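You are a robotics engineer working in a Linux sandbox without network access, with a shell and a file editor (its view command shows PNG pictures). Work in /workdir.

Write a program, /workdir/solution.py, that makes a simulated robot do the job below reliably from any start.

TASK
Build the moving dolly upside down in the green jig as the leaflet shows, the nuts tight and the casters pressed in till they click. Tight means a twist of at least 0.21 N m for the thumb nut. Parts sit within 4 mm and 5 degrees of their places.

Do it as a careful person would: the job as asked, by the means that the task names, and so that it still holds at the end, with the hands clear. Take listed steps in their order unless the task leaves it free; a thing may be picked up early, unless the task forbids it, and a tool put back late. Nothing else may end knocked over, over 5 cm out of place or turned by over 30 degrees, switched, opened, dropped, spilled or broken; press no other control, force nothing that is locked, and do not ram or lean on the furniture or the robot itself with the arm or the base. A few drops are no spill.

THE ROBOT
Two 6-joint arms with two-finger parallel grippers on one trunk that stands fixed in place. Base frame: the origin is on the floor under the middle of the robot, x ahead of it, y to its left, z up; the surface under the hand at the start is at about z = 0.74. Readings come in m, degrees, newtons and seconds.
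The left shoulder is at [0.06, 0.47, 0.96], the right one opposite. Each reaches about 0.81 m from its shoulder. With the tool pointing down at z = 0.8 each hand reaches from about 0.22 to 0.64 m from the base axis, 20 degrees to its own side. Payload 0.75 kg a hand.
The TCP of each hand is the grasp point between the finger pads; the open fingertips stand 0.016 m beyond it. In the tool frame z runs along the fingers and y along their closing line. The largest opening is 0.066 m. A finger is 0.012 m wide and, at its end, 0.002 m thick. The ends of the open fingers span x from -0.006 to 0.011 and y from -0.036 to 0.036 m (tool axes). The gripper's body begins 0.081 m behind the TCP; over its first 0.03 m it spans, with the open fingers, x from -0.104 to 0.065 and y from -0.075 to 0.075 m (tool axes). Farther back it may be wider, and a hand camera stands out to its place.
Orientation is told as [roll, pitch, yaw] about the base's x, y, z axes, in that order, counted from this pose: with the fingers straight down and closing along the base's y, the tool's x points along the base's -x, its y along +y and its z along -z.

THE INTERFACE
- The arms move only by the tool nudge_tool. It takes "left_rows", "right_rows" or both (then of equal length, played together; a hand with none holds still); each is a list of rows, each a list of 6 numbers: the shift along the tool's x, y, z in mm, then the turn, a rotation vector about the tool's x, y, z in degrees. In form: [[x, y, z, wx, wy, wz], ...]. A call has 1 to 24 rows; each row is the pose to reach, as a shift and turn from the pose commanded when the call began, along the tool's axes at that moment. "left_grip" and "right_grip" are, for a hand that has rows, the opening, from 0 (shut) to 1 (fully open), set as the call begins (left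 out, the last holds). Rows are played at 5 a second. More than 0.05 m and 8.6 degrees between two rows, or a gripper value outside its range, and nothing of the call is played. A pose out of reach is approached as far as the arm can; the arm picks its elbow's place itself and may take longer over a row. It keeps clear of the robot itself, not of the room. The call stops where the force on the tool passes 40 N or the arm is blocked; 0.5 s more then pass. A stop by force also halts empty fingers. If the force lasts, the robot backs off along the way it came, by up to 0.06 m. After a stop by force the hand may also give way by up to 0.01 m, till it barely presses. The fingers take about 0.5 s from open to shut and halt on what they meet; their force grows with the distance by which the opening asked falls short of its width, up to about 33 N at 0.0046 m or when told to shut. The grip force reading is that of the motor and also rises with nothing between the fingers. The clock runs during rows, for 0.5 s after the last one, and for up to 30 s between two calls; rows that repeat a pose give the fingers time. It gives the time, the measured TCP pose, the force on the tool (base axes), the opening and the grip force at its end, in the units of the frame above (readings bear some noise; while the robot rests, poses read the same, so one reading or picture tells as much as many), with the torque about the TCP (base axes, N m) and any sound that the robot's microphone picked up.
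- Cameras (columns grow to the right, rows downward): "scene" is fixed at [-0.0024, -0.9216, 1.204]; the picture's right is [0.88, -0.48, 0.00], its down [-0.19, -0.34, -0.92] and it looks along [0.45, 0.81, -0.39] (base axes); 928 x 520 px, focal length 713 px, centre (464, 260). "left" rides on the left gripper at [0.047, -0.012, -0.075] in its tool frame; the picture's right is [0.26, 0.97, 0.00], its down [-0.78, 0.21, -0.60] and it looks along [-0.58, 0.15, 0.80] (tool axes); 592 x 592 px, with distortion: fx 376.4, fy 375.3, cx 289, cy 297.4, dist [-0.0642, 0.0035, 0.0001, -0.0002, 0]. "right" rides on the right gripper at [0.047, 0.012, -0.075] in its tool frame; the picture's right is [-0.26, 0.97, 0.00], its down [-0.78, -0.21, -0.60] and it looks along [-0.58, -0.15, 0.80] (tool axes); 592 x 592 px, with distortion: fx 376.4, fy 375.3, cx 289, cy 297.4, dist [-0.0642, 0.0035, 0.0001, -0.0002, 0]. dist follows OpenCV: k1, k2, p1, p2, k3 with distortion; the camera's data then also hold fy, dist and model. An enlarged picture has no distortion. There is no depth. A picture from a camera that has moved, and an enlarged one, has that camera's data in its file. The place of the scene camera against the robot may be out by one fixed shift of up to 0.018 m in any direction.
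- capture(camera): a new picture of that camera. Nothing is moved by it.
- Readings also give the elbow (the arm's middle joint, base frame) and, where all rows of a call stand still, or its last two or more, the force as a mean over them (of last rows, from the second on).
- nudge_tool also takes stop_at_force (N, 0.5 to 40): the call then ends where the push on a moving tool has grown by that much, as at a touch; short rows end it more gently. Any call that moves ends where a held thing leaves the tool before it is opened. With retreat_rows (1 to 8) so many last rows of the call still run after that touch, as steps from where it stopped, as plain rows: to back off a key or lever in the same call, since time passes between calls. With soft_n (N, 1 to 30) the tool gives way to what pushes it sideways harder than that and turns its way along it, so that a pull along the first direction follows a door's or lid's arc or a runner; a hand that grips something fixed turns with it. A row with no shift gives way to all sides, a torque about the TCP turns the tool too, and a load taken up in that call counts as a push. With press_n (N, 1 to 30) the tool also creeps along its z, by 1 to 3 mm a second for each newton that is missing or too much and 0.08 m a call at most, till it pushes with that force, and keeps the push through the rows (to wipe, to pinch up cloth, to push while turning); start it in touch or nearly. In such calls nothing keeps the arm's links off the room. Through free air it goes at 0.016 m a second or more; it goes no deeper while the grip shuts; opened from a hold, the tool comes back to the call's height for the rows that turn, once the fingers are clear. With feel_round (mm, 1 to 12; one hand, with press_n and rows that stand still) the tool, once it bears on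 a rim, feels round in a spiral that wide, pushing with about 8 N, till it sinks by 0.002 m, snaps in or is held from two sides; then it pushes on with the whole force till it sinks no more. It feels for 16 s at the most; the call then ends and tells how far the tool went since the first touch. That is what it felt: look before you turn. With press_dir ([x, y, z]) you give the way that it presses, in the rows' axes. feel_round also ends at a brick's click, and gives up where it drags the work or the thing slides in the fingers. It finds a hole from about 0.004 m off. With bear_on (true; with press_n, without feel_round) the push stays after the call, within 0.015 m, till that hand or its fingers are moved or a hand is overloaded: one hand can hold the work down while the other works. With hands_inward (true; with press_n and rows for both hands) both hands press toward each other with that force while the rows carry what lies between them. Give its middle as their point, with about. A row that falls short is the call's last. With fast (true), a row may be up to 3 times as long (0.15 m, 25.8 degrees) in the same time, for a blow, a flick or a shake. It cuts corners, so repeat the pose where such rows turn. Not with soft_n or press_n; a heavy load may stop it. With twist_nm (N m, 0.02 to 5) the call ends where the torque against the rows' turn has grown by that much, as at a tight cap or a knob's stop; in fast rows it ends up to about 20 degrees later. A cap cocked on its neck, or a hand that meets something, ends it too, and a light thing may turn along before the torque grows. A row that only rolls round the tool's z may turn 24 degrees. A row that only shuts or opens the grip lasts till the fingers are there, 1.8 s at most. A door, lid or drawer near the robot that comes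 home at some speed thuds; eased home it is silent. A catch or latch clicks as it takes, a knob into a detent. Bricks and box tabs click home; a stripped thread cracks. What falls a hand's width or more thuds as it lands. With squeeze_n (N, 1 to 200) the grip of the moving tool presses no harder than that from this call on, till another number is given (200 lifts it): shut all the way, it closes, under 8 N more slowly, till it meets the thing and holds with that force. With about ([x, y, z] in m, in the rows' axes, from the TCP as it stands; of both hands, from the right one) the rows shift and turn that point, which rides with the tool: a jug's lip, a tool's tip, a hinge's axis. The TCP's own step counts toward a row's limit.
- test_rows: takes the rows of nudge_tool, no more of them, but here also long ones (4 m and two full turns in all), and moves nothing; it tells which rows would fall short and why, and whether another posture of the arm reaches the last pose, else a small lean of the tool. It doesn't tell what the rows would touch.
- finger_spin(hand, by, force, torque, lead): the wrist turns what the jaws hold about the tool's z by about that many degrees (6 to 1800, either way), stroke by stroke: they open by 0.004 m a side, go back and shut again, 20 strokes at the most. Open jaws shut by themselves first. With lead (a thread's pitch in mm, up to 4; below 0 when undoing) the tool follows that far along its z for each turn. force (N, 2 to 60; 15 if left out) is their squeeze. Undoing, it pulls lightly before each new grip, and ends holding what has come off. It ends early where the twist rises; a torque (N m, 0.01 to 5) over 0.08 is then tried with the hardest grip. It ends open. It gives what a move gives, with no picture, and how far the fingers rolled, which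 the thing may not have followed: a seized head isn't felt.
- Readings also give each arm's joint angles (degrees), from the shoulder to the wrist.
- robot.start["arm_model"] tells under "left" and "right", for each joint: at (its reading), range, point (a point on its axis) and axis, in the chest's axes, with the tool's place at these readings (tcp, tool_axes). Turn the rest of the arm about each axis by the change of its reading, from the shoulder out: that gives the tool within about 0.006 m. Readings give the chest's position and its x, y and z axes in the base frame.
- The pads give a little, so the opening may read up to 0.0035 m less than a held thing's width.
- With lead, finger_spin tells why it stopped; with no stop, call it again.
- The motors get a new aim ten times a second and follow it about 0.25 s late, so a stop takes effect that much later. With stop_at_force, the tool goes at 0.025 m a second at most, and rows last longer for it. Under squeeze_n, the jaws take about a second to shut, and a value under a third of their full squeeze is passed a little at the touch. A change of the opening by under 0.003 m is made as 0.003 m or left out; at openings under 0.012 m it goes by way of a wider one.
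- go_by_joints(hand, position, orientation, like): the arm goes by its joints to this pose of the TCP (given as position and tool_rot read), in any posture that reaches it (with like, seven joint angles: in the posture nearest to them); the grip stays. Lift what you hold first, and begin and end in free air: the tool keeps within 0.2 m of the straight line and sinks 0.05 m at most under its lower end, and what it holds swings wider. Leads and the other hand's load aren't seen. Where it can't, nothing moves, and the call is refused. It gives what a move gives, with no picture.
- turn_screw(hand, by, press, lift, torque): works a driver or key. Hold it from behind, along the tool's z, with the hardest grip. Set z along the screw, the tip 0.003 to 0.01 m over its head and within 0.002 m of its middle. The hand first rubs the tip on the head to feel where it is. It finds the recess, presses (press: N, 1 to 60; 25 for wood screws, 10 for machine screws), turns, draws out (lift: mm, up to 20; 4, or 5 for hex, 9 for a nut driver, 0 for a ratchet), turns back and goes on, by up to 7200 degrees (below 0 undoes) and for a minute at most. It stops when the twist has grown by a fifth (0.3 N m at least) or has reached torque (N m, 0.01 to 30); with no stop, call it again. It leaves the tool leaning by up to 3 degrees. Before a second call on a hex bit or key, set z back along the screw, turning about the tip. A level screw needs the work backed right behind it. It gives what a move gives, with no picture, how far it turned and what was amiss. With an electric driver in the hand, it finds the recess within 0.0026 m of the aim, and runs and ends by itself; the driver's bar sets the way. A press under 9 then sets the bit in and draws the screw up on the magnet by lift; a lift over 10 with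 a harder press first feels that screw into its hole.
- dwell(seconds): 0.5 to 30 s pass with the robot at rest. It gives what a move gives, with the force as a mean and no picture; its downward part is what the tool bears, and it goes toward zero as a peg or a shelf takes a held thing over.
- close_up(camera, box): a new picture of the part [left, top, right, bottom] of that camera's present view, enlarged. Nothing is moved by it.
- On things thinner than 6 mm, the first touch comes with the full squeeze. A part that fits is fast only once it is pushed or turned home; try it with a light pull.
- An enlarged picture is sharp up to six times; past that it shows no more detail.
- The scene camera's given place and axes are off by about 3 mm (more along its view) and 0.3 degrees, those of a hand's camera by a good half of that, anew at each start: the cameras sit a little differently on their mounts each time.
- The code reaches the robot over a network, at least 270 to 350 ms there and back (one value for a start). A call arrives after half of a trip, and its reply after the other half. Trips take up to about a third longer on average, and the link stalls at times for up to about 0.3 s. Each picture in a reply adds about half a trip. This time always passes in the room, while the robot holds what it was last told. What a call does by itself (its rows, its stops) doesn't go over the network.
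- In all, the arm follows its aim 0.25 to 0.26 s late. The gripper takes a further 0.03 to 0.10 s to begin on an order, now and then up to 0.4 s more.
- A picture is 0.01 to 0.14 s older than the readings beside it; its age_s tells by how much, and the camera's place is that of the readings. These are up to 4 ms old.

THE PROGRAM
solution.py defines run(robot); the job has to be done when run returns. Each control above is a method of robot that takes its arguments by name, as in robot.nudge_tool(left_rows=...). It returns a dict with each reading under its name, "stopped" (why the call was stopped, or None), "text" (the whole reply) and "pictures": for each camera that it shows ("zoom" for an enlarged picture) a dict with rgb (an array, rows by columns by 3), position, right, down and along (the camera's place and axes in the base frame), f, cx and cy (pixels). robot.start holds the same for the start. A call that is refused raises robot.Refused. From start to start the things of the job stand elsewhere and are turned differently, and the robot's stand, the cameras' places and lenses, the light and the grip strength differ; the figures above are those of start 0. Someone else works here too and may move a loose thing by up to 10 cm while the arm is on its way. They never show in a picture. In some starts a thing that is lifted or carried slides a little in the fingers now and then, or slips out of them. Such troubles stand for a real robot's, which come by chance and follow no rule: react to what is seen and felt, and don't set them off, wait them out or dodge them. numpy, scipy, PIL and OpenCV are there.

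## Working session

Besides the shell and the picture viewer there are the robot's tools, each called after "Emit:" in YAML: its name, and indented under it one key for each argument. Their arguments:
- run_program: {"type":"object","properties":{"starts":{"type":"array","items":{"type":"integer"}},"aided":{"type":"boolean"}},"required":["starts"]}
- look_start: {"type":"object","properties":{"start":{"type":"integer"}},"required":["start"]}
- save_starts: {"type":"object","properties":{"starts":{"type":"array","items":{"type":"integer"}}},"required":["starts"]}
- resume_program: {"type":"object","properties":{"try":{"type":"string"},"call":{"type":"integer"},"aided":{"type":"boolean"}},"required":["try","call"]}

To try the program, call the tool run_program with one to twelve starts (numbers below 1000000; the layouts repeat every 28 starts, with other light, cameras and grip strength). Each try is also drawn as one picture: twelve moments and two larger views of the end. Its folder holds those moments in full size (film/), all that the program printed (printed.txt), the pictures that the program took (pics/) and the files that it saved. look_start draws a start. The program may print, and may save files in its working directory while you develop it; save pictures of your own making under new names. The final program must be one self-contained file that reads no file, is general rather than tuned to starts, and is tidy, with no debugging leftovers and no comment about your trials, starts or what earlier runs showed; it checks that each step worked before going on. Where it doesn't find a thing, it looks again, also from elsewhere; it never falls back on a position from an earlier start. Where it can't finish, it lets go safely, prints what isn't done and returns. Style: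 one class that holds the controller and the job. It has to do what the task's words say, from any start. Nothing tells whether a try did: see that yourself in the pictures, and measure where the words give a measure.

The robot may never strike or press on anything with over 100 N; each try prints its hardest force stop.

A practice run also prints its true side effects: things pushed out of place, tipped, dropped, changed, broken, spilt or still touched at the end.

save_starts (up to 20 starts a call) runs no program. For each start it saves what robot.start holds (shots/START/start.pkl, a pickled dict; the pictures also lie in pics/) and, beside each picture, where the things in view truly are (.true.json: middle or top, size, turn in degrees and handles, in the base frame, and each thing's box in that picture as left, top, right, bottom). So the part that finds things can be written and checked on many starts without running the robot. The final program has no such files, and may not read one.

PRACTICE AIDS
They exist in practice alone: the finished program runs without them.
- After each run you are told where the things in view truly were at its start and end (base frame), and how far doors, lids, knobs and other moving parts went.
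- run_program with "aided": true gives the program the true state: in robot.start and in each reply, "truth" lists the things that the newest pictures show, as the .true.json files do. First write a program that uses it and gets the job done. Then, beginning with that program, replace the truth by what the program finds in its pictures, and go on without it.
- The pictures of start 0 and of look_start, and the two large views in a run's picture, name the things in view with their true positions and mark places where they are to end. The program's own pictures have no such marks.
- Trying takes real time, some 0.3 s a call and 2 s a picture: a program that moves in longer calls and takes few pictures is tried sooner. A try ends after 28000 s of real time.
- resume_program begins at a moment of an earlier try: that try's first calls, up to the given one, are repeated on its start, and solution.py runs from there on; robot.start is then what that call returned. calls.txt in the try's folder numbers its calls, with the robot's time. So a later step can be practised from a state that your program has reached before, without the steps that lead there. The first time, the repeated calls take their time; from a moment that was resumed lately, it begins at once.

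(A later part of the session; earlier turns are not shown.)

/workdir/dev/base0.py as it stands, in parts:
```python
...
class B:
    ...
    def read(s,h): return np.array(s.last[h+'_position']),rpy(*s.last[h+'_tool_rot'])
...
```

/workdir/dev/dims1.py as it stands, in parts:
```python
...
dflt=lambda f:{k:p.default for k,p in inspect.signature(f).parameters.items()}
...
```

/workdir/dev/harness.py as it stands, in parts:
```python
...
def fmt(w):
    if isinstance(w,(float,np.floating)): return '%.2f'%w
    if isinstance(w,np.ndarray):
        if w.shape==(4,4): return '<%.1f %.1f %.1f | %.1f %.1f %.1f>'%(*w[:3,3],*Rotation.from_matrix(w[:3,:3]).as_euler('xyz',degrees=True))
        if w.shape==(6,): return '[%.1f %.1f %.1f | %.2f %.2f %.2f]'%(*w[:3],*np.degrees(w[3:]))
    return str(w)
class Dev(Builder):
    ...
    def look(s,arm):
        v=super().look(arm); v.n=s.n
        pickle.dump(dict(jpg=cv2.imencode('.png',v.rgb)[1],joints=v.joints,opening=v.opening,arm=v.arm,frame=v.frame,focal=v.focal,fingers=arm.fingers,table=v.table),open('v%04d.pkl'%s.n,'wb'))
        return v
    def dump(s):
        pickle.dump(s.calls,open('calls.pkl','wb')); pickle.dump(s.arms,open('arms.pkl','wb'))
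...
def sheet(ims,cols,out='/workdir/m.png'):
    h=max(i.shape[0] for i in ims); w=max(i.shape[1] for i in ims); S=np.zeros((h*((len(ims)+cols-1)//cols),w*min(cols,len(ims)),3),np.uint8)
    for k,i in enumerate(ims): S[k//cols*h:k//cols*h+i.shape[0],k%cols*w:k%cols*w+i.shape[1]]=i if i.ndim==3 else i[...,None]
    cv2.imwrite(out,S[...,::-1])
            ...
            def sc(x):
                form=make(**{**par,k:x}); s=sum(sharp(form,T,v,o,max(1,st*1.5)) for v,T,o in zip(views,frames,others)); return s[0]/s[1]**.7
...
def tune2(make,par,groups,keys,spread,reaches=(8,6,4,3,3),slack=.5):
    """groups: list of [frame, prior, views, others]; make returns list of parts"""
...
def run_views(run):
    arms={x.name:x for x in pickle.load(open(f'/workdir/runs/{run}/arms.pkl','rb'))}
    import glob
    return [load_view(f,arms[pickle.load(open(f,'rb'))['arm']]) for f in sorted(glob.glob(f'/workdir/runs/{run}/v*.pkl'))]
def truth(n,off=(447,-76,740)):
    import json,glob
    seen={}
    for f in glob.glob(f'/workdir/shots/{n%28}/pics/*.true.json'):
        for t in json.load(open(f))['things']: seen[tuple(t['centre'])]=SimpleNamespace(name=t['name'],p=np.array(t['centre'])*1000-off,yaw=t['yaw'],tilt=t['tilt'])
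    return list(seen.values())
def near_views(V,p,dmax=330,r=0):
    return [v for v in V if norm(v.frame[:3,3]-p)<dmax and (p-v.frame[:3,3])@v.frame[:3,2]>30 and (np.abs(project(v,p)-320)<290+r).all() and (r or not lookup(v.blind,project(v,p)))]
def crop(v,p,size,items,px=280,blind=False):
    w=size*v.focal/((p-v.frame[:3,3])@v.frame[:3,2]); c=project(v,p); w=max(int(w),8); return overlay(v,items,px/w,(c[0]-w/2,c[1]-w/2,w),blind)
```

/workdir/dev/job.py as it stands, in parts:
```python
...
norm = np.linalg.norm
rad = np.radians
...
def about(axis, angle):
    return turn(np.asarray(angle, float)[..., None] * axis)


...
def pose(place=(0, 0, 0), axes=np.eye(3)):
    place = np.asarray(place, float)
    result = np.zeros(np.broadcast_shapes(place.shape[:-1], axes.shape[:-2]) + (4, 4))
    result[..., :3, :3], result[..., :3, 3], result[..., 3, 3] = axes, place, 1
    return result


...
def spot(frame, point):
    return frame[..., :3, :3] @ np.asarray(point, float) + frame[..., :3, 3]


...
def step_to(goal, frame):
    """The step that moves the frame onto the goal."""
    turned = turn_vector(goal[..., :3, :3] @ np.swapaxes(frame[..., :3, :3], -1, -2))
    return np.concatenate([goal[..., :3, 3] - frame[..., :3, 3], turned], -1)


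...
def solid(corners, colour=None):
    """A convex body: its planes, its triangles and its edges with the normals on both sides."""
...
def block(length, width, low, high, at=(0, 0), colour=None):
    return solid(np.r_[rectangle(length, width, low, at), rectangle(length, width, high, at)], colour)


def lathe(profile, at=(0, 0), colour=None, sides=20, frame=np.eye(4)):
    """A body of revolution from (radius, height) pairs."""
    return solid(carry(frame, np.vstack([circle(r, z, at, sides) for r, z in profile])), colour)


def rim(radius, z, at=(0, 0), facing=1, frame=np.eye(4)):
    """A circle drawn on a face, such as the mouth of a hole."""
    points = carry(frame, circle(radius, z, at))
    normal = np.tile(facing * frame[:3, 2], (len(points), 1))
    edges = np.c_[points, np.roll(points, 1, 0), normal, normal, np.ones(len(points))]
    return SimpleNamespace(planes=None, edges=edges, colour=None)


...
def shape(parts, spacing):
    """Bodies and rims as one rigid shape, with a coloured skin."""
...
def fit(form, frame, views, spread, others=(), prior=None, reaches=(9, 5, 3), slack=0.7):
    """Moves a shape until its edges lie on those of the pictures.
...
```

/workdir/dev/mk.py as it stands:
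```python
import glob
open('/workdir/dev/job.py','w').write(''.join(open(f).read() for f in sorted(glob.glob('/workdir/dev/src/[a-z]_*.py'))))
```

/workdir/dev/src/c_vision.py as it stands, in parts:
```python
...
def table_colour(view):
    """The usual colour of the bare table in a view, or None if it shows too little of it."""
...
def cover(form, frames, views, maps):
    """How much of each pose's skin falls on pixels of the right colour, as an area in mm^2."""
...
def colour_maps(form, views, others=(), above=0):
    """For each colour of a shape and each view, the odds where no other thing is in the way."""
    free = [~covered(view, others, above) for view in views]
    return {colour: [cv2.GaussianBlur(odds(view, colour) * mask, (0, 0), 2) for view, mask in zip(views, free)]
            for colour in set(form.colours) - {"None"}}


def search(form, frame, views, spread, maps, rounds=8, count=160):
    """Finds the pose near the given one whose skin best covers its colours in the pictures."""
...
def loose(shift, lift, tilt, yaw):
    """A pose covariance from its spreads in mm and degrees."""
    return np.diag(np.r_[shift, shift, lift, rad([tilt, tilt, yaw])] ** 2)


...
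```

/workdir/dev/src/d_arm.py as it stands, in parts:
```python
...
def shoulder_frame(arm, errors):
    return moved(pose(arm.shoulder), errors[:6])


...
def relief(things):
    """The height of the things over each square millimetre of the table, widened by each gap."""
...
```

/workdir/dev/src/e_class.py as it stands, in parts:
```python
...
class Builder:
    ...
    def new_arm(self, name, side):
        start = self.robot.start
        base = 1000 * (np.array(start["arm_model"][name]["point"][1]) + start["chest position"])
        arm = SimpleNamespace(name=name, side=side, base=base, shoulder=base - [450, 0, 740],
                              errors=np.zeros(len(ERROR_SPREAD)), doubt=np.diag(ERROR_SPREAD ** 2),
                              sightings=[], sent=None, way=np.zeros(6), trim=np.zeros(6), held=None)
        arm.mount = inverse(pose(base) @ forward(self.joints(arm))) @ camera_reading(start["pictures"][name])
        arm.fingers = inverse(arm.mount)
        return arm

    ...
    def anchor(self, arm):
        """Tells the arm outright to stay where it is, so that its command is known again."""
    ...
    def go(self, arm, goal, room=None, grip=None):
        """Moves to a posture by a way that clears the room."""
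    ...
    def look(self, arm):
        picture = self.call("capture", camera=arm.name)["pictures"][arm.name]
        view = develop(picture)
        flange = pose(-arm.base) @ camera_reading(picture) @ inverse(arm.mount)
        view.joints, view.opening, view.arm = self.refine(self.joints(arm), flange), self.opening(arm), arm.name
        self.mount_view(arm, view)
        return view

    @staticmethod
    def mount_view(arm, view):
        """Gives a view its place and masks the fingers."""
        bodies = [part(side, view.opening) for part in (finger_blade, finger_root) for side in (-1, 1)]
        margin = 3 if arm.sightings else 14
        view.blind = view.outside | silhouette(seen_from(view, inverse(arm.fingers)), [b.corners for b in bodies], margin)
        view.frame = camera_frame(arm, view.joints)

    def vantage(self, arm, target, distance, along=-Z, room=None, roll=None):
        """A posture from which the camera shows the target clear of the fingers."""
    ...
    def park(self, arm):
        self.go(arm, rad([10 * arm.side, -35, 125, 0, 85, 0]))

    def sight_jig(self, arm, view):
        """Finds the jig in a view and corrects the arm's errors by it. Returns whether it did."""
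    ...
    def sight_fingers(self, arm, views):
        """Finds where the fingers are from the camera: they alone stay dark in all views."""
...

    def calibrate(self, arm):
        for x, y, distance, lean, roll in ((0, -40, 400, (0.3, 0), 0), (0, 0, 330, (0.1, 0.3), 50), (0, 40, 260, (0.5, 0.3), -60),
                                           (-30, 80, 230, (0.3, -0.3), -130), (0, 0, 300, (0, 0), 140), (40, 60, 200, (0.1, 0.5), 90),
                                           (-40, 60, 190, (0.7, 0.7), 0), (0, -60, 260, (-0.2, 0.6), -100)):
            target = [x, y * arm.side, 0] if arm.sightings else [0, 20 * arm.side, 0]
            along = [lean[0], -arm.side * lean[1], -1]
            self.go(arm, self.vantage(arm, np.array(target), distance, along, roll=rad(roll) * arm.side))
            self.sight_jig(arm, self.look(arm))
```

View /workdir/m.png

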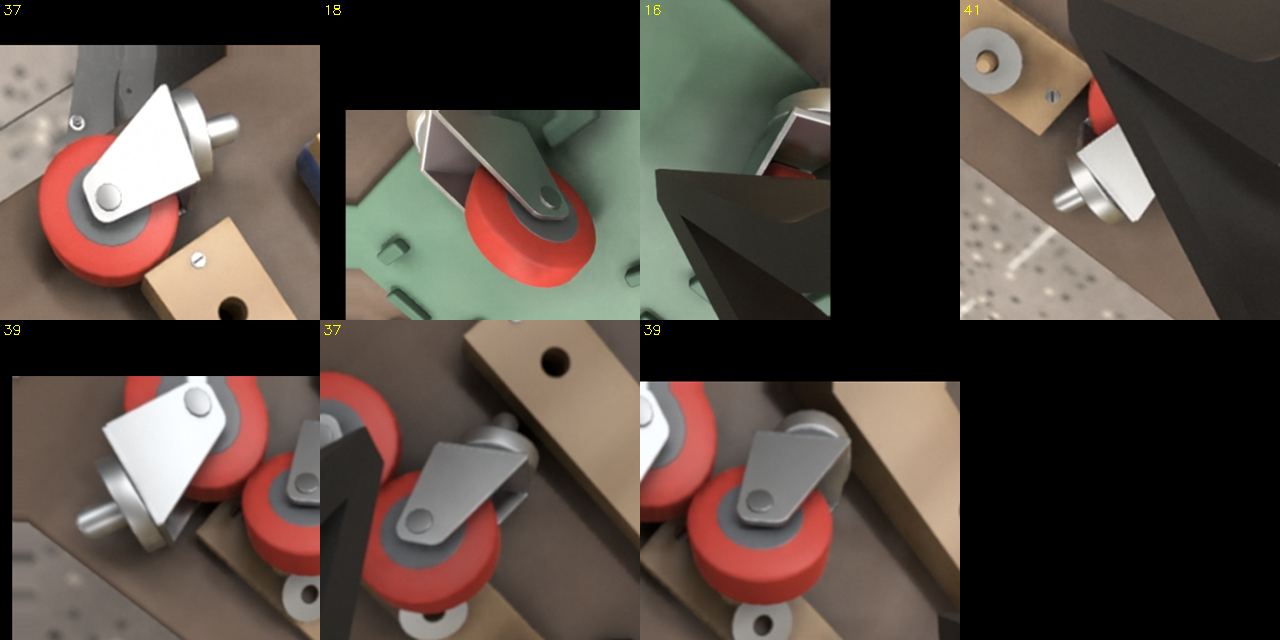

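```bash
cd /workdir; cat > dev/cast1.py <<'E'
import sys; sys.path.insert(0,'/workdir/dev')
from harness import *
from dims1 import dflt
def caster(rs=4.3,ls=14,rt=2.5,rf=15.5,hf=6,hb=8.5,x0=-15,x1=21,w=13,tp=2,ax=17,az=42,R=25,R2=23,hw=9,rh=14,e0=9,e1=24,zt=50,rr=4.5):
    axle=pose([ax,0,az],about(X,-np.pi/2))
    P=[lathe([(rt,-ls),(rs,-ls+3),(rs,0)],colour='grey'),lathe([(rf,0),(rf,hf)],colour='grey'),block(x1-x0,2*w-2*tp-.2,hb+.1,hb+2,((x0+x1)/2,0),'grey'),
       lathe([(R2,-hw),(R,-hw/2),(R,hw/2),(R2,hw)],colour='red',sides=24,frame=axle)]
    for s in(-1,1):
        P.append(solid([[x,s*y,z] for y in(w-tp,w) for x,z in((x0,hb),(x1,hb),(e1,zt-3),(e1-3,zt),(e0+4,zt),(e0,zt-3))],'grey'))
        P+= [rim(rh,s*(hw+.01),facing=s,frame=axle),rim(rr,s*(w+.8),facing=s,frame=axle)]
    return P
if __name__=='__main__':
  form=shape(caster(),5); G=[]; ims=[]
  for n in (0,7):
    V=run_views(f'010_start{n}')
    for t in truth(n,(445,-77,740)):
        if t.name=='caster' and t.tilt>80:
            vs=near_views(V,t.p,400)
            if not vs: continue
            maps=colour_maps(form,vs); C=[]
            for s in(-1,1):
                for yaw in range(0,360,10):
                    R=about(Z,rad(yaw))@about(X,s*rad(93)); C.append(pose(t.p-R@[4.5,0,18],R))
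            C=np.array(C); sc=cover(form,C,vs,maps); T=C[sc.argmax()]
            T=search(form,T,vs,loose(2,1,2,5),maps)
            f=fit(form,T,vs,loose(3,1,2,5)); print(n,fmt(f.frame),f.quality,len(vs),spot(f.frame,[4.5,0,18])-t.p)
            G.append([f.frame,f.frame,vs,[]])
  par=dflt(caster)
  for i in range(3): par=tune2(caster,par,G,list(par),loose(3,1,2,5),reaches=(6,4,3,3))
  form=shape(caster(**par),5)
  for T,_,vs,_ in G:
      p=spot(T,[10,0,27]); vs=sorted(vs,key=lambda v:norm(v.frame[:3,3]-p)); ims+=[crop(v,p,110,[(form,T)],330) for v in vs[:2]]
  sheet(ims,4)
E
python3 dev/cast1.py
```

```text
0 <-177.7 -293.4 17.5 | -93.2 0.1 -139.5> 0.33359488755171507 4 [-0.39 -1.02  1.46]
0 <157.0 -433.4 15.5 | 93.6 -3.1 164.0> 0.4962832492577316 5 [ 0.58  2.09 -0.38]
7 <-142.4 -448.2 16.2 | 91.4 2.9 157.5> 0.4248726195913965 2 [-0.68  0.14 -0.5 ]
7 <92.3 -182.6 16.2 | 93.9 -1.2 68.6> 0.48717272344301943 5 [1.69 0.08 0.12]
{'rs': 2.89, 'ls': 15.95, 'rt': 2.73, 'rf': 15.61, 'hf': 7.21, 'hb': 7.79, 'x0': -15.24, 'x1': 19.92, 'w': 12.76, 'tp': 0.15, 'ax': 15.92, 'az': 40.61, 'R': 24.85, 'R2': 24.84, 'hw': 6.69, 'rh': 14.52, 'e0': 5.78, 'e1': 23.29, 'zt': 47.81, 'rr': 4.55} q [0.32 0.6  0.53 0.52]
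{'rs': 2.85, 'ls': 16.22, 'rt': 2.73, 'rf': 15.57, 'hf': 7.73, 'hb': 7.53, 'x0': -15.39, 'x1': 19.88, 'w': 12.78, 'tp': -0.04, 'ax': 15.96, 'az': 40.37, 'R': 24.83, 'R2': 24.81, 'hw': 6.76, 'rh': 14.51, 'e0': 5.85, 'e1': 23.49, 'zt': 47.73, 'rr': 4.54} q [0.33 0.6  0.51 0.52]
{'rs': 2.86, 'ls': 16.16, 'rt': 2.74, 'rf': 15.59, 'hf': 7.97, 'hb': 7.63, 'x0': -15.3, 'x1': 19.82, 'w': 12.79, 'tp': -0.04, 'ax': 15.78, 'az': 40.42, 'R': 24.91, 'R2': 24.81, 'hw': 6.73, 'rh': 14.5, 'e0': 5.72, 'e1': 23.44, 'zt': 47.79, 'rr': 4.54} q [0.34 0.6  0.54 0.53]
```

View /workdir/m.png

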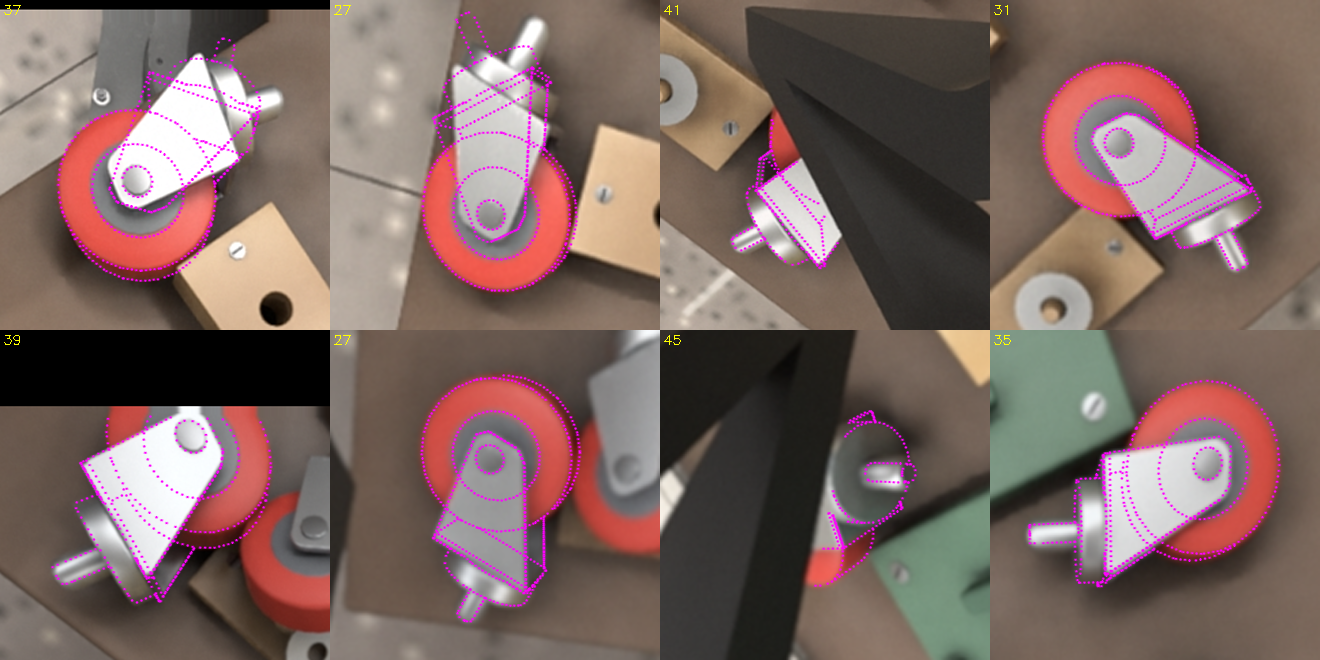

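```bash
cd /workdir; python3 - <<'E'
import re
p='dev/src/e_class.py'; s=open(p).read()
s=s.replace('''        self.mount_view(arm, view)
        return view
''','''        self.mount_view(arm, view)
        colour = table_colour(view)
        view.table = arm.table = arm.table if colour is None else colour
        return view
''')
s=s.replace("trim=np.zeros(6), held=None)","trim=np.zeros(6), held=None,\n                              table=np.log([135, 115, 100]))")
s=s.replace('''    def calibrate(self, arm):
        for x''','''    def calibrate(self, arm):
        views = []
        for x''')
s=s.replace('''            self.sight_jig(arm, self.look(arm))
''','''            views.append(self.look(arm))
            self.sight_jig(arm, views[-1])
        self.sight_fingers(arm, views)
        for view in views:
            self.mount_view(arm, view)
        return views
''')
open(p,'w').write(s)
E
python3 dev/mk.py
cat > solution.py <<'E'
import sys; sys.path.insert(0,'/workdir/dev')
from harness import *
def run(robot):
    b=Dev(robot)
    try:
        for a in b.arms: b.anchor(a)
        b.park(b.left)
        b.calibrate(b.right)
        room=relief([SimpleNamespace(form=shape([block(200,430,0,270,(322,38)),block(700,1100,0,60)],100),frame=np.eye(4))])
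        for x,y in [(150,0),(-100,-150),(-110,-340),(50,-380),(220,-380),(220,-230),(60,-230)]:
            b.go(b.right,b.vantage(b.right,np.array([x,y,0.]),320,room=room),room); b.look(b.right)
        if abs(robot.start['left_position'][0]-0.3467)<2e-4:
            for p in ([-155,-300,15],[-40,-135,35]):
                for k in range(6):
                    al=(.9*np.cos(k*1.05),.9*np.sin(k*1.05),-1)
                    b.go(b.right,b.vantage(b.right,np.array(p,float),165,al,room=room),room); b.look(b.right)
        b.park(b.right)
        L=b.left
        L.errors[:6]=step_to(shoulder_frame(b.right,b.right.errors)@pose(L.base-b.right.base),pose(L.shoulder))
        L.doubt[:6,:6]=loose(20,15,.5,2)
        b.calibrate(L)
        for x,y in [(-90,250),(110,250),(110,430),(-90,430)]:
            b.go(L,b.vantage(L,np.array([x,y,0.]),340,room=room),room); b.look(L)
        b.park(L)
    finally: b.dump()
E
```

```text
(no output)
```

Emit:
run_program:
  starts: [0,1,2,3,4,5,6,8,9,10,11,12]

```text
start 0: the program ran to its end; ended at 177 s after 88 calls; force stops 0; side effects: dolly nut2 on the floor; picture: runs/011_start0/film.png
truly, at the start (base frame, m): middle slat middle [0.624, -0.06, 0.759], turned 1.0 degrees; carpeted rail middle [0.405, -0.306, 0.767], turned -90.0 degrees; long board middle [0.455, 0.131, 0.749], turned -2.0 degrees; carpeted rail middle [0.486, 0.363, 0.767], turned 132.0 degrees; long board middle [0.465, 0.214, 0.749], turned 1.0 degrees; washer middle [0.377, -0.494, 0.753], turned -87.0 degrees; washer middle [0.42, -0.493, 0.757], turned -90.0 degrees; washer middle [0.48, -0.493, 0.757], turned -90.0 degrees; washer middle [0.54, -0.493, 0.757], turned -90.0 degrees; thumb nut middle [0.28, -0.166, 0.747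], turned -126.0 degrees; caster middle [0.276, -0.386, 0.755], turned -15.0 degrees; thumb nut middle [0.717, -0.346, 0.747], turned -111.0 degrees; caster middle [0.407, -0.217, 0.771], turned 116.0 degrees; thumb nut middle [0.267, -0.259, 0.747], turned 3.0 degrees; caster middle [0.602, -0.494, 0.755], turned 164.0 degrees; thumb nut middle [0.642, -0.36, 0.747], turned 75.0 degrees
truly, at the end (base frame, m): middle slat middle [0.624, -0.06, 0.759], turned 1.0 degrees; carpeted rail middle [0.352, -0.294, 0.767], turned -94.0 degrees; long board middle [0.455, 0.131, 0.749], turned -2.0 degrees; carpeted rail middle [0.486, 0.363, 0.767], turned 132.0 degrees; long board middle [0.465, 0.214, 0.749], turned 1.0 degrees; washer middle [0.377, -0.494, 0.753], turned -87.0 degrees; washer middle [0.42, -0.493, 0.757], turned -90.0 degrees; washer middle [0.48, -0.493, 0.757], turned -90.0 degrees; washer middle [0.54, -0.493, 0.757], turned -90.0 degrees; thumb nut middle [0.28, -0.166, 0.747], turned -126.0 degrees; caster middle [0.276, -0.386, 0.755], turned -15.0 degrees; thumb nut middle [0.717, -0.346, 0.747], turned -111.0 degrees; caster middle [0.407, -0.217, 0.771], turned 116.0 degrees; thumb nut middle [1.446, -0.697, 0.007], turned -93.0 degrees; caster middle [0.602, -0.494, 0.755], turned 164.0 degrees; thumb nut middle [0.642, -0.36, 0.747], turned 75.0 degrees

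start 1: the program ran to its end; ended at 132 s after 63 calls; force stops 0; side effects: none; picture: runs/011_start1/film.png
truly, at the start (base frame, m): middle slat middle [0.625, -0.126, 0.759], turned -3.0 degrees; carpeted rail middle [0.379, -0.32, 0.767], turned -90.0 degrees; long board middle [0.495, 0.145, 0.749], turned 1.0 degrees; carpeted rail middle [0.514, 0.36, 0.767], turned 51.0 degrees; long board middle [0.473, 0.223, 0.749], turned 2.0 degrees; washer middle [0.36, -0.493, 0.757], turned -90.0 degrees; washer middle [0.42, -0.493, 0.757], turned -90.0 degrees; washer middle [0.48, -0.493, 0.757], turned -90.0 degrees; washer middle [0.524, -0.495, 0.753], turned -90.0 degrees; thumb nut middle [0.63, -0.283, 0.747], turned -17.0 degrees; caster middle [0.545, -0.293, 0.755], turned -92.0 degrees; thumb nut middle [0.429, -0.443, 0.747], turned 120.0 degrees; caster middle [0.284, -0.465, 0.755], turned -34.0 degrees; thumb nut middle [0.62, -0.494, 0.747], turned 113.0 degrees; caster middle [0.622, -0.389, 0.755], turned -4.0 degrees; thumb nut middle [0.533, -0.454, 0.747], turned 163.0 degrees
truly, at the end (base frame, m): middle slat middle [0.625, -0.126, 0.759], turned -3.0 degrees; carpeted rail middle [0.379, -0.32, 0.767], turned -90.0 degrees; long board middle [0.495, 0.145, 0.749], turned 1.0 degrees; carpeted rail middle [0.514, 0.36, 0.767], turned 51.0 degrees; long board middle [0.473, 0.223, 0.749], turned 2.0 degrees; washer middle [0.36, -0.493, 0.757], turned -90.0 degrees; washer middle [0.42, -0.493, 0.757], turned -90.0 degrees; washer middle [0.48, -0.493, 0.757], turned -90.0 degrees; washer middle [0.524, -0.495, 0.753], turned -90.0 degrees; thumb nut middle [0.63, -0.283, 0.747], turned -17.0 degrees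; caster middle [0.545, -0.293, 0.755], turned -92.0 degrees; thumb nut middle [0.429, -0.443, 0.747], turned 120.0 degrees; caster middle [0.284, -0.465, 0.755], turned -34.0 degrees; thumb nut middle [0.62, -0.494, 0.747], turned 113.0 degrees; caster middle [0.622, -0.389, 0.755], turned -4.0 degrees; thumb nut middle [0.533, -0.454, 0.747], turned 163.0 degrees

start 2: the program ran to its end; ended at 133 s after 63 calls; force stops 0; side effects: none; picture: runs/011_start2/film.png
truly, at the start (base frame, m): middle slat middle [0.628, -0.096, 0.759], turned -177.0 degrees; carpeted rail middle [0.387, -0.32, 0.767], turned -83.0 degrees; long board middle [0.419, 0.115, 0.749], turned 179.0 degrees; carpeted rail middle [0.43, 0.383, 0.767], turned -108.0 degrees; long board middle [0.581, 0.245, 0.749], turned -11.0 degrees; washer middle [0.36, -0.493, 0.757], turned -90.0 degrees; washer middle [0.42, -0.491, 0.757], turned -88.0 degrees; washer middle [0.48, -0.493, 0.757], turned -90.0 degrees; washer middle [0.54, -0.493, 0.757], turned -90.0 degrees; thumb nut middle [0.625, -0.325, 0.747], turned 60.0 degrees; caster middle [0.292, -0.237, 0.755], turned 155.0 degrees; thumb nut middle [0.636, -0.251, 0.747], turned -74.0 degrees; caster middle [0.278, -0.423, 0.755], turned 162.0 degrees; thumb nut middle [0.529, -0.336, 0.747], turned 64.0 degrees; caster middle [0.594, -0.447, 0.755], turned 49.0 degrees; thumb nut middle [0.713, -0.507, 0.747], turned -4.0 degrees
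truly, at the end (base frame, m): middle slat middle [0.628, -0.096, 0.759], turned -177.0 degrees; carpeted rail middle [0.387, -0.32, 0.767], turned -83.0 degrees; long board middle [0.419, 0.115, 0.749], turned 179.0 degrees; carpeted rail middle [0.43, 0.383, 0.767], turned -108.0 degrees; long board middle [0.581, 0.245, 0.749], turned -11.0 degrees; washer middle [0.36, -0.493, 0.757], turned -90.0 degrees; washer middle [0.42, -0.491, 0.757], turned -88.0 degrees; washer middle [0.48, -0.493, 0.757], turned -90.0 degrees; washer middle [0.54, -0.493, 0.757], turned -90.0 degrees; thumb nut middle [0.625, -0.325, 0.747], turned 60.0 degrees; caster middle [0.292, -0.237, 0.755], turned 155.0 degrees; thumb nut middle [0.636, -0.251, 0.747], turned -74.0 degrees; caster middle [0.278, -0.423, 0.755], turned 162.0 degrees; thumb nut middle [0.529, -0.336, 0.747], turned 64.0 degrees; caster middle [0.594, -0.447, 0.755], turned 49.0 degrees; thumb nut middle [0.713, -0.507, 0.747], turned -4.0 degrees

start 3: the program crashed; ended at 120 s after 54 calls; force stops 1, the hardest at 40 N; side effects: none; picture: runs/011_start3/film.png
truly, at the start (base frame, m): middle slat middle [0.621, -0.078, 0.759], turned 0.0 degrees; carpeted rail middle [0.405, -0.306, 0.767], turned -90.0 degrees; long board middle [0.464, 0.135, 0.749], turned -7.0 degrees; carpeted rail middle [0.525, 0.321, 0.767], turned -81.0 degrees; long board middle [0.46, 0.225, 0.749], turned 0.0 degrees; washer middle [0.36, -0.493, 0.757], turned -90.0 degrees; washer middle [0.42, -0.492, 0.757], turned -88.0 degrees; washer middle [0.497, -0.496, 0.753], turned -91.0 degrees; washer middle [0.54, -0.493, 0.757], turned -90.0 degrees; thumb nut middle [0.711, -0.48, 0.747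], turned -73.0 degrees; caster middle [0.281, -0.39, 0.755], turned 147.0 degrees; thumb nut middle [0.615, -0.287, 0.747], turned 118.0 degrees; caster middle [0.286, -0.475, 0.755], turned -119.0 degrees; thumb nut middle [0.594, -0.346, 0.747], turned -89.0 degrees; caster middle [0.698, -0.367, 0.755], turned 39.0 degrees; thumb nut middle [0.637, -0.464, 0.747], turned 82.0 degrees
truly, at the end (base frame, m): middle slat middle [0.621, -0.078, 0.759], turned 0.0 degrees; carpeted rail middle [0.405, -0.306, 0.767], turned -90.0 degrees; long board middle [0.464, 0.135, 0.749], turned -7.0 degrees; carpeted rail middle [0.525, 0.321, 0.767], turned -81.0 degrees; long board middle [0.46, 0.225, 0.749], turned 0.0 degrees; washer middle [0.36, -0.493, 0.757], turned -90.0 degrees; washer middle [0.42, -0.492, 0.757], turned -88.0 degrees; washer middle [0.497, -0.496, 0.753], turned -91.0 degrees; washer middle [0.54, -0.493, 0.757], turned -90.0 degrees; thumb nut middle [0.711, -0.48, 0.747], turned -73.0 degrees; caster middle [0.281, -0.39, 0.755], turned 147.0 degrees; thumb nut middle [0.615, -0.287, 0.747], turned 118.0 degrees; caster middle [0.286, -0.475, 0.755], turned -119.0 degrees; thumb nut middle [0.594, -0.346, 0.747], turned -89.0 degrees; caster middle [0.698, -0.367, 0.755], turned 39.0 degrees; thumb nut middle [0.637, -0.464, 0.747], turned 82.0 degrees
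Traceback (most recent call last):
  File "solution.py", line 21, in run
    b.calibrate(L)
    ~~~~~~~~~~~^^^
  File "/workdir/dev/job.py", line 842, in calibrate
    self.go(arm, self.vantage(arm, np.array(target), distance, along, roll=rad(roll) * arm.side))
    ~~~~~~~^^^^^^^^^^^^^^^^^^^^^^^^^^^^^^^^^^^^^^^^^^^^^^^^^^^^^^^^^^^^^^^^^^^^^^^^^^^^^^^^^^^^^^
  File "/workdir/dev/job.py", line 745, in go
    self.play(arm, best[1], grip)
    ~~~~~~~~~^^^^^^^^^^^^^^^^^^^^
  File "/workdir/dev/job.py", line 724, in play
    return self.send(arm, np.r_[commands, commands[[-1] * rest]], grip)
           ~~~~~~~~~^^^^^^^^^^^^^^^^^^^^^^^^^^^^^^^^^^^^^^^^^^^^^^^^^^^
  File "/workdir/dev/job.py", line 711, in send
    raise Trouble(f"the {arm.name} arm was stopped: {reply['stopped'] or 'out of reach'}")
job.Trouble: the left arm was stopped: stopped in row 5 (left hand): the force on the tool passed its limit at 40 N (the readings are from after the stop); the commanded pose is now the measured one

start 4: the program ran to its end; ended at 132 s after 63 calls; force stops 0; side effects: none; picture: runs/011_start4/film.png
truly, at the start (base frame, m): middle slat middle [0.616, -0.121, 0.759], turned 3.0 degrees; carpeted rail middle [0.405, -0.309, 0.767], turned 91.0 degrees; long board middle [0.469, 0.149, 0.749], turned 0.0 degrees; carpeted rail middle [0.484, 0.315, 0.767], turned -89.0 degrees; long board middle [0.489, 0.22, 0.749], turned 179.0 degrees; washer middle [0.36, -0.493, 0.757], turned -90.0 degrees; washer middle [0.42, -0.493, 0.757], turned -90.0 degrees; washer middle [0.48, -0.493, 0.757], turned -90.0 degrees; washer middle [0.54, -0.493, 0.757], turned -90.0 degrees; thumb nut middle [0.619, -0.452, 0.747], turned 24.0 degrees; caster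 middle [0.288, -0.18, 0.755], turned -130.0 degrees; thumb nut middle [0.636, -0.294, 0.747], turned 115.0 degrees; caster middle [0.285, -0.544, 0.753], turned 177.0 degrees; thumb nut middle [0.284, -0.46, 0.747], turned 101.0 degrees; caster middle [0.41, -0.44, 0.755], turned 52.0 degrees; thumb nut middle [0.658, -0.388, 0.747], turned 179.0 degrees
truly, at the end (base frame, m): carpeted rail middle [0.405, -0.309, 0.767], turned 91.0 degrees; long board middle [0.469, 0.149, 0.749], turned 0.0 degrees; carpeted rail middle [0.484, 0.315, 0.767], turned -89.0 degrees; long board middle [0.489, 0.22, 0.749], turned 179.0 degrees; washer middle [0.36, -0.493, 0.757], turned -90.0 degrees; washer middle [0.42, -0.493, 0.757], turned -90.0 degrees; washer middle [0.48, -0.493, 0.757], turned -90.0 degrees; washer middle [0.54, -0.493, 0.757], turned -90.0 degrees; thumb nut middle [0.619, -0.452, 0.747], turned 24.0 degrees; caster middle [0.288, -0.18, 0.755], turned -130.0 degrees; caster middle [0.285, -0.544, 0.753], turned 177.0 degrees; thumb nut middle [0.284, -0.46, 0.747], turned 101.0 degrees; caster middle [0.41, -0.44, 0.755], turned 52.0 degrees; caster middle [0.721, -0.411, 0.755], turned 15.0 degrees; candle middle [0.335, 0.477, 0.777], turned -90.0 degrees; candle middle [0.335, 0.532, 0.777], turned -90.0 degrees

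start 5: the program ran to its end; ended at 134 s after 63 calls; force stops 0; side effects: none; picture: runs/011_start5/film.png
truly, at the start (base frame, m): middle slat middle [0.626, -0.053, 0.759], turned 0.0 degrees; carpeted rail middle [0.406, -0.295, 0.767], turned -86.0 degrees; long board middle [0.483, 0.14, 0.749], turned -2.0 degrees; carpeted rail middle [0.385, 0.303, 0.767], turned 93.0 degrees; long board middle [0.469, 0.221, 0.749], turned 0.0 degrees; washer middle [0.36, -0.493, 0.757], turned -90.0 degrees; washer middle [0.436, -0.494, 0.753], turned -88.0 degrees; washer middle [0.48, -0.493, 0.757], turned -90.0 degrees; washer middle [0.522, -0.498, 0.753], turned -86.0 degrees; thumb nut middle [0.557, -0.289, 0.747], turned -9.0 degrees; caster middle [0.288, -0.375, 0.755], turned -49.0 degrees; thumb nut middle [0.617, -0.218, 0.747], turned -33.0 degrees; caster middle [0.547, -0.439, 0.755], turned -108.0 degrees; thumb nut middle [0.326, -0.53, 0.747], turned -125.0 degrees; caster middle [0.689, -0.492, 0.755], turned -3.0 degrees; thumb nut middle [0.298, -0.451, 0.747], turned 177.0 degrees
truly, at the end (base frame, m): middle slat middle [0.626, -0.053, 0.759], turned 0.0 degrees; carpeted rail middle [0.406, -0.295, 0.767], turned -86.0 degrees; long board middle [0.483, 0.14, 0.749], turned -2.0 degrees; carpeted rail middle [0.385, 0.303, 0.767], turned 93.0 degrees; long board middle [0.469, 0.221, 0.749], turned 0.0 degrees; washer middle [0.36, -0.493, 0.757], turned -90.0 degrees; washer middle [0.436, -0.494, 0.753], turned -88.0 degrees; washer middle [0.48, -0.493, 0.757], turned -90.0 degrees; washer middle [0.522, -0.498, 0.753], turned -86.0 degrees; thumb nut middle [0.557, -0.289, 0.747], turned -9.0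 degrees; caster middle [0.288, -0.375, 0.755], turned -49.0 degrees; thumb nut middle [0.617, -0.218, 0.747], turned -33.0 degrees; caster middle [0.547, -0.439, 0.755], turned -108.0 degrees; thumb nut middle [0.326, -0.53, 0.747], turned -125.0 degrees; caster middle [0.689, -0.492, 0.755], turned -3.0 degrees; thumb nut middle [0.298, -0.451, 0.747], turned 177.0 degrees
truly, parts that move: first dolly wheel turns from 0 (shut) to 360 (open) degrees: -0 at the start, -0 to -0 on the way, -0 at the end; second dolly wheel turns from 0 (shut) to 360 (open) degrees: -0.9 at the start, -0.9 to -0.9 on the way, -0.9 at the end; third dolly wheel turns from 0 (shut) to 360 (open) degrees: -0 at the start, -0 to -0 on the way, -0 at the end; fourth dolly wheel turns from 0 (shut) to 360 (open) degrees: -0 at the start, -0 to -0 on the way, -0 at the end

start 6: the program ran to its end; ended at 135 s after 63 calls; force stops 0; side effects: none; picture: runs/011_start6/film.png
truly, at the start (base frame, m): middle slat middle [0.622, -0.071, 0.759], turned 5.0 degrees; carpeted rail middle [0.401, -0.314, 0.767], turned -90.0 degrees; long board middle [0.438, 0.137, 0.749], turned -5.0 degrees; carpeted rail middle [0.456, 0.333, 0.767], turned -75.0 degrees; long board middle [0.475, 0.228, 0.749], turned -3.0 degrees; washer middle [0.36, -0.493, 0.757], turned -90.0 degrees; washer middle [0.42, -0.493, 0.757], turned -90.0 degrees; washer middle [0.48, -0.493, 0.757], turned -90.0 degrees; washer middle [0.524, -0.497, 0.753], turned -85.0 degrees; thumb nut middle [0.732, -0.37, 0.747], turned 28.0 degrees; caster middle [0.363, -0.225, 0.771], turned 78.0 degrees; thumb nut middle [0.605, -0.226, 0.747], turned 179.0 degrees; caster middle [0.637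, -0.488, 0.755], turned 75.0 degrees; thumb nut middle [0.419, -0.444, 0.747], turned 129.0 degrees; caster middle [0.516, -0.44, 0.755], turned -98.0 degrees; thumb nut middle [0.62, -0.306, 0.747], turned -50.0 degrees
truly, at the end (base frame, m): middle slat middle [0.622, -0.071, 0.759], turned 5.0 degrees; carpeted rail middle [0.401, -0.314, 0.767], turned -90.0 degrees; long board middle [0.438, 0.137, 0.749], turned -5.0 degrees; carpeted rail middle [0.456, 0.333, 0.767], turned -75.0 degrees; long board middle [0.475, 0.228, 0.749], turned -3.0 degrees; washer middle [0.36, -0.493, 0.757], turned -90.0 degrees; washer middle [0.42, -0.493, 0.757], turned -90.0 degrees; washer middle [0.48, -0.493, 0.757], turned -90.0 degrees; washer middle [0.524, -0.497, 0.753], turned -85.0 degrees; thumb nut middle [0.732, -0.37, 0.747], turned 28.0 degrees; caster middle [0.363, -0.225, 0.772], turned 79.0 degrees; thumb nut middle [0.605, -0.226, 0.747], turned 179.0 degrees; caster middle [0.637, -0.488, 0.755], turned 75.0 degrees; thumb nut middle [0.419, -0.444, 0.747], turned 129.0 degrees; caster middle [0.516, -0.44, 0.755], turned -98.0 degrees; thumb nut middle [0.62, -0.306, 0.747], turned -50.0 degrees

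start 8: the program crashed; ended at 117 s after 53 calls; force stops 1, the hardest at 43 N; side effects: none; picture: runs/011_start8/film.png
truly, at the start (base frame, m): middle slat middle [0.624, -0.057, 0.759], turned 4.0 degrees; carpeted rail middle [0.405, -0.306, 0.767], turned -90.0 degrees; long board middle [0.482, 0.142, 0.749], turned -3.0 degrees; carpeted rail middle [0.392, 0.322, 0.767], turned -88.0 degrees; long board middle [0.48, 0.233, 0.749], turned 5.0 degrees; washer middle [0.36, -0.493, 0.757], turned -90.0 degrees; washer middle [0.42, -0.493, 0.757], turned -90.0 degrees; washer middle [0.464, -0.492, 0.753], turned -85.0 degrees; washer middle [0.523, -0.494, 0.753], turned -93.0 degrees; thumb nut middle [0.714, -0.327, 0.747], turned 53.0 degrees; caster middle [0.287, -0.143, 0.755], turned -43.0 degrees; thumb nut middle [0.61, -0.275, 0.747], turned 38.0 degrees; caster middle [0.475, -0.215, 0.771], turned 98.0 degrees; thumb nut middle [0.609, -0.453, 0.747], turned 157.0 degrees; caster middle [0.702, -0.502, 0.755], turned 38.0 degrees; thumb nut middle [0.447, -0.445, 0.747], turned -102.0 degrees
truly, at the end (base frame, m): middle slat middle [0.624, -0.057, 0.759], turned 4.0 degrees; carpeted rail middle [0.405, -0.306, 0.767], turned -90.0 degrees; long board middle [0.482, 0.142, 0.749], turned -3.0 degrees; carpeted rail middle [0.392, 0.322, 0.767], turned -88.0 degrees; long board middle [0.48, 0.233, 0.749], turned 5.0 degrees; washer middle [0.36, -0.493, 0.757], turned -90.0 degrees; washer middle [0.42, -0.493, 0.757], turned -90.0 degrees; washer middle [0.464, -0.492, 0.753], turned -85.0 degrees; washer middle [0.523, -0.494, 0.753], turned -93.0 degrees; thumb nut middle [0.714, -0.327, 0.747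], turned 53.0 degrees; caster middle [0.287, -0.143, 0.755], turned -43.0 degrees; thumb nut middle [0.61, -0.275, 0.747], turned 38.0 degrees; caster middle [0.475, -0.215, 0.771], turned 98.0 degrees; thumb nut middle [0.609, -0.453, 0.747], turned 157.0 degrees; caster middle [0.702, -0.502, 0.755], turned 38.0 degrees; thumb nut middle [0.447, -0.445, 0.747], turned -102.0 degrees
Traceback (most recent call last):
  File "solution.py", line 21, in run
    b.calibrate(L)
    ~~~~~~~~~~~^^^
  File "/workdir/dev/job.py", line 842, in calibrate
    self.go(arm, self.vantage(arm, np.array(target), distance, along, roll=rad(roll) * arm.side))
    ~~~~~~~^^^^^^^^^^^^^^^^^^^^^^^^^^^^^^^^^^^^^^^^^^^^^^^^^^^^^^^^^^^^^^^^^^^^^^^^^^^^^^^^^^^^^^
  File "/workdir/dev/job.py", line 745, in go
    self.play(arm, best[1], grip)
    ~~~~~~~~~^^^^^^^^^^^^^^^^^^^^
  File "/workdir/dev/job.py", line 724, in play
    return self.send(arm, np.r_[commands, commands[[-1] * rest]], grip)
           ~~~~~~~~~^^^^^^^^^^^^^^^^^^^^^^^^^^^^^^^^^^^^^^^^^^^^^^^^^^^
  File "/workdir/dev/job.py", line 711, in send
    raise Trouble(f"the {arm.name} arm was stopped: {reply['stopped'] or 'out of reach'}")
job.Trouble: the left arm was stopped: stopped in row 15 (left hand): the force on the tool passed its limit at 43 N (the readings are from after the stop); the commanded pose is now the measured one

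start 9: the program ran to its end; ended at 133 s after 63 calls; force stops 0; side effects: none; picture: runs/011_start9/film.png
truly, at the start (base frame, m): middle slat middle [0.627, -0.081, 0.759], turned 3.0 degrees; carpeted rail middle [0.404, -0.305, 0.767], turned -90.0 degrees; long board middle [0.476, 0.13, 0.749], turned -1.0 degrees; carpeted rail middle [0.548, 0.332, 0.767], turned -86.0 degrees; long board middle [0.523, 0.241, 0.749], turned 4.0 degrees; washer middle [0.377, -0.49, 0.753], turned -95.0 degrees; washer middle [0.42, -0.493, 0.757], turned -90.0 degrees; washer middle [0.48, -0.493, 0.757], turned -90.0 degrees; washer middle [0.54, -0.493, 0.757], turned -90.0 degrees; thumb nut middle [0.607, -0.439, 0.747], turned -56.0 degrees; caster middle [0.288, -0.19, 0.755], turned -20.0 degrees; thumb nut middle [0.672, -0.375, 0.747], turned -3.0 degrees; caster middle [0.28, -0.452, 0.755], turned -97.0 degrees; thumb nut middle [0.674, -0.444, 0.747], turned 75.0 degrees; caster middle [0.594, -0.286, 0.755], turned -109.0 degrees; thumb nut middle [0.653, -0.512, 0.747], turned -46.0 degrees
truly, at the end (base frame, m): middle slat middle [0.627, -0.081, 0.759], turned 3.0 degrees; carpeted rail middle [0.404, -0.305, 0.767], turned -90.0 degrees; long board middle [0.476, 0.13, 0.749], turned -1.0 degrees; carpeted rail middle [0.548, 0.332, 0.767], turned -86.0 degrees; long board middle [0.523, 0.241, 0.749], turned 4.0 degrees; washer middle [0.377, -0.49, 0.753], turned -95.0 degrees; washer middle [0.42, -0.493, 0.757], turned -90.0 degrees; washer middle [0.48, -0.493, 0.757], turned -90.0 degrees; washer middle [0.54, -0.493, 0.757], turned -90.0 degrees; thumb nut middle [0.607, -0.439, 0.747], turned -56.0 degrees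; caster middle [0.288, -0.19, 0.755], turned -20.0 degrees; thumb nut middle [0.672, -0.375, 0.747], turned -3.0 degrees; caster middle [0.28, -0.452, 0.755], turned -97.0 degrees; thumb nut middle [0.674, -0.444, 0.747], turned 75.0 degrees; caster middle [0.594, -0.286, 0.755], turned -109.0 degrees; thumb nut middle [0.653, -0.512, 0.747], turned -46.0 degrees

start 10: the program ran to its end; ended at 130 s after 63 calls; force stops 0; side effects: none; picture: runs/011_start10/film.png
truly, at the start (base frame, m): middle slat middle [0.61, -0.028, 0.759], turned -2.0 degrees; carpeted rail middle [0.378, -0.335, 0.767], turned 89.0 degrees; long board middle [0.493, 0.133, 0.749], turned 1.0 degrees; carpeted rail middle [0.434, 0.318, 0.767], turned 95.0 degrees; long board middle [0.505, 0.227, 0.749], turned -176.0 degrees; washer middle [0.36, -0.493, 0.757], turned -90.0 degrees; washer middle [0.42, -0.493, 0.757], turned -90.0 degrees; washer middle [0.496, -0.491, 0.753], turned -95.0 degrees; washer middle [0.54, -0.492, 0.76], turned -41.0 degrees; thumb nut middle [0.732, -0.398, 0.747], turned -110.0 degrees; caster middle [0.561, -0.298, 0.755], turned 120.0 degrees; thumb nut middle [0.331, -0.269, 0.747], turned 61.0 degrees; caster middle [0.462, -0.258, 0.755], turned 28.0 degrees; thumb nut middle [0.657, -0.375, 0.747], turned 142.0 degrees; caster middle [0.676, -0.49, 0.755], turned 117.0 degrees; thumb nut middle [0.266, -0.17, 0.747], turned -174.0 degrees
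truly, at the end (base frame, m): middle slat middle [0.61, -0.028, 0.759], turned -2.0 degrees; carpeted rail middle [0.378, -0.335, 0.767], turned 89.0 degrees; long board middle [0.493, 0.133, 0.749], turned 1.0 degrees; carpeted rail middle [0.434, 0.318, 0.767], turned 95.0 degrees; long board middle [0.505, 0.227, 0.749], turned -176.0 degrees; washer middle [0.36, -0.493, 0.757], turned -90.0 degrees; washer middle [0.42, -0.493, 0.757], turned -90.0 degrees; washer middle [0.496, -0.491, 0.753], turned -95.0 degrees; washer middle [0.54, -0.492, 0.76], turned -41.0 degrees; thumb nut middle [0.732, -0.398, 0.747], turned -110.0 degrees; caster middle [0.561, -0.298, 0.755], turned 120.0 degrees; thumb nut middle [0.331, -0.269, 0.747], turned 61.0 degrees; caster middle [0.462, -0.258, 0.755], turned 28.0 degrees; thumb nut middle [0.657, -0.375, 0.747], turned 142.0 degrees; caster middle [0.676, -0.49, 0.755], turned 117.0 degrees; thumb nut middle [0.266, -0.17, 0.747], turned -174.0 degrees

start 11: the program ran to its end; ended at 131 s after 63 calls; force stops 0; side effects: none; picture: runs/011_start11/film.png
truly, at the start (base frame, m): middle slat middle [0.612, -0.16, 0.759], turned -1.0 degrees; carpeted rail middle [0.444, -0.314, 0.767], turned -92.0 degrees; long board middle [0.476, 0.144, 0.749], turned 4.0 degrees; carpeted rail middle [0.454, 0.323, 0.767], turned 94.0 degrees; long board middle [0.474, 0.242, 0.749], turned 0.0 degrees; washer middle [0.36, -0.493, 0.757], turned -90.0 degrees; washer middle [0.42, -0.493, 0.757], turned -90.0 degrees; washer middle [0.48, -0.493, 0.757], turned -90.0 degrees; washer middle [0.541, -0.493, 0.757], turned -82.0 degrees; thumb nut middle [0.618, -0.472, 0.747], turned 153.0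 degrees; caster middle [0.269, -0.352, 0.755], turned -52.0 degrees; thumb nut middle [0.651, -0.391, 0.747], turned 51.0 degrees; caster middle [0.304, -0.503, 0.755], turned 161.0 degrees; thumb nut middle [0.405, -0.456, 0.747], turned 147.0 degrees; caster middle [0.516, -0.484, 0.765], turned -101.0 degrees; thumb nut middle [0.749, -0.405, 0.747], turned -6.0 degrees
truly, at the end (base frame, m): middle slat middle [0.612, -0.16, 0.759], turned -1.0 degrees; carpeted rail middle [0.444, -0.314, 0.767], turned -92.0 degrees; long board middle [0.476, 0.144, 0.749], turned 4.0 degrees; carpeted rail middle [0.454, 0.323, 0.767], turned 94.0 degrees; long board middle [0.474, 0.242, 0.749], turned 0.0 degrees; washer middle [0.36, -0.493, 0.757], turned -90.0 degrees; washer middle [0.42, -0.493, 0.757], turned -90.0 degrees; washer middle [0.48, -0.493, 0.757], turned -90.0 degrees; thumb nut middle [0.618, -0.472, 0.747], turned 153.0 degrees; caster middle [0.269, -0.352, 0.755], turned -52.0 degrees; thumb nut middle [0.651, -0.391, 0.747], turned 51.0 degrees; caster middle [0.304, -0.503, 0.755], turned 161.0 degrees; thumb nut middle [0.405, -0.456, 0.747], turned 147.0 degrees; caster middle [0.516, -0.484, 0.765], turned -101.0 degrees; thumb nut middle [0.749, -0.405, 0.747], turned -6.0 degrees; caster middle [0.283, -0.199, 0.757], turned 111.0 degrees

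start 12: the program ran to its end; ended at 135 s after 63 calls; force stops 0; side effects: none; picture: runs/011_start12/film.png
truly, at the start (base frame, m): middle slat middle [0.627, -0.082, 0.759], turned 0.0 degrees; carpeted rail middle [0.405, -0.306, 0.767], turned -90.0 degrees; long board middle [0.453, 0.141, 0.749], turned 2.0 degrees; carpeted rail middle [0.447, 0.378, 0.767], turned -94.0 degrees; long board middle [0.455, 0.265, 0.749], turned 2.0 degrees; washer middle [0.36, -0.493, 0.757], turned -90.0 degrees; washer middle [0.42, -0.493, 0.757], turned -90.0 degrees; washer middle [0.48, -0.493, 0.757], turned -90.0 degrees; washer middle [0.541, -0.492, 0.757], turned -93.0 degrees; thumb nut middle [0.64, -0.367, 0.747], turned 55.0 degrees; caster middle [0.289, -0.132, 0.755], turned -16.0 degrees; thumb nut middle [0.65, -0.31, 0.747], turned -115.0 degrees; caster middle [0.274, -0.388, 0.755], turned 133.0 degrees; thumb nut middle [0.656, -0.515, 0.747], turned 115.0 degrees; caster middle [0.555, -0.342, 0.755], turned 42.0 degrees; thumb nut middle [0.621, -0.454, 0.747], turned -65.0 degrees
truly, at the end (base frame, m): middle slat middle [0.627, -0.082, 0.759], turned 0.0 degrees; carpeted rail middle [0.405, -0.306, 0.767], turned -90.0 degrees; long board middle [0.453, 0.141, 0.749], turned 2.0 degrees; carpeted rail middle [0.447, 0.378, 0.767], turned -94.0 degrees; long board middle [0.455, 0.265, 0.749], turned 2.0 degrees; washer middle [0.36, -0.493, 0.757], turned -90.0 degrees; washer middle [0.42, -0.493, 0.757], turned -90.0 degrees; washer middle [0.48, -0.493, 0.757], turned -90.0 degrees; washer middle [0.541, -0.492, 0.757], turned -93.0 degrees; thumb nut middle [0.64, -0.367, 0.747], turned 55.0 degrees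; caster middle [0.289, -0.132, 0.755], turned -16.0 degrees; thumb nut middle [0.65, -0.31, 0.747], turned -115.0 degrees; caster middle [0.274, -0.388, 0.755], turned 133.0 degrees; thumb nut middle [0.656, -0.515, 0.747], turned 115.0 degrees; caster middle [0.555, -0.342, 0.755], turned 42.0 degrees; thumb nut middle [0.621, -0.454, 0.747], turned -65.0 degrees
```

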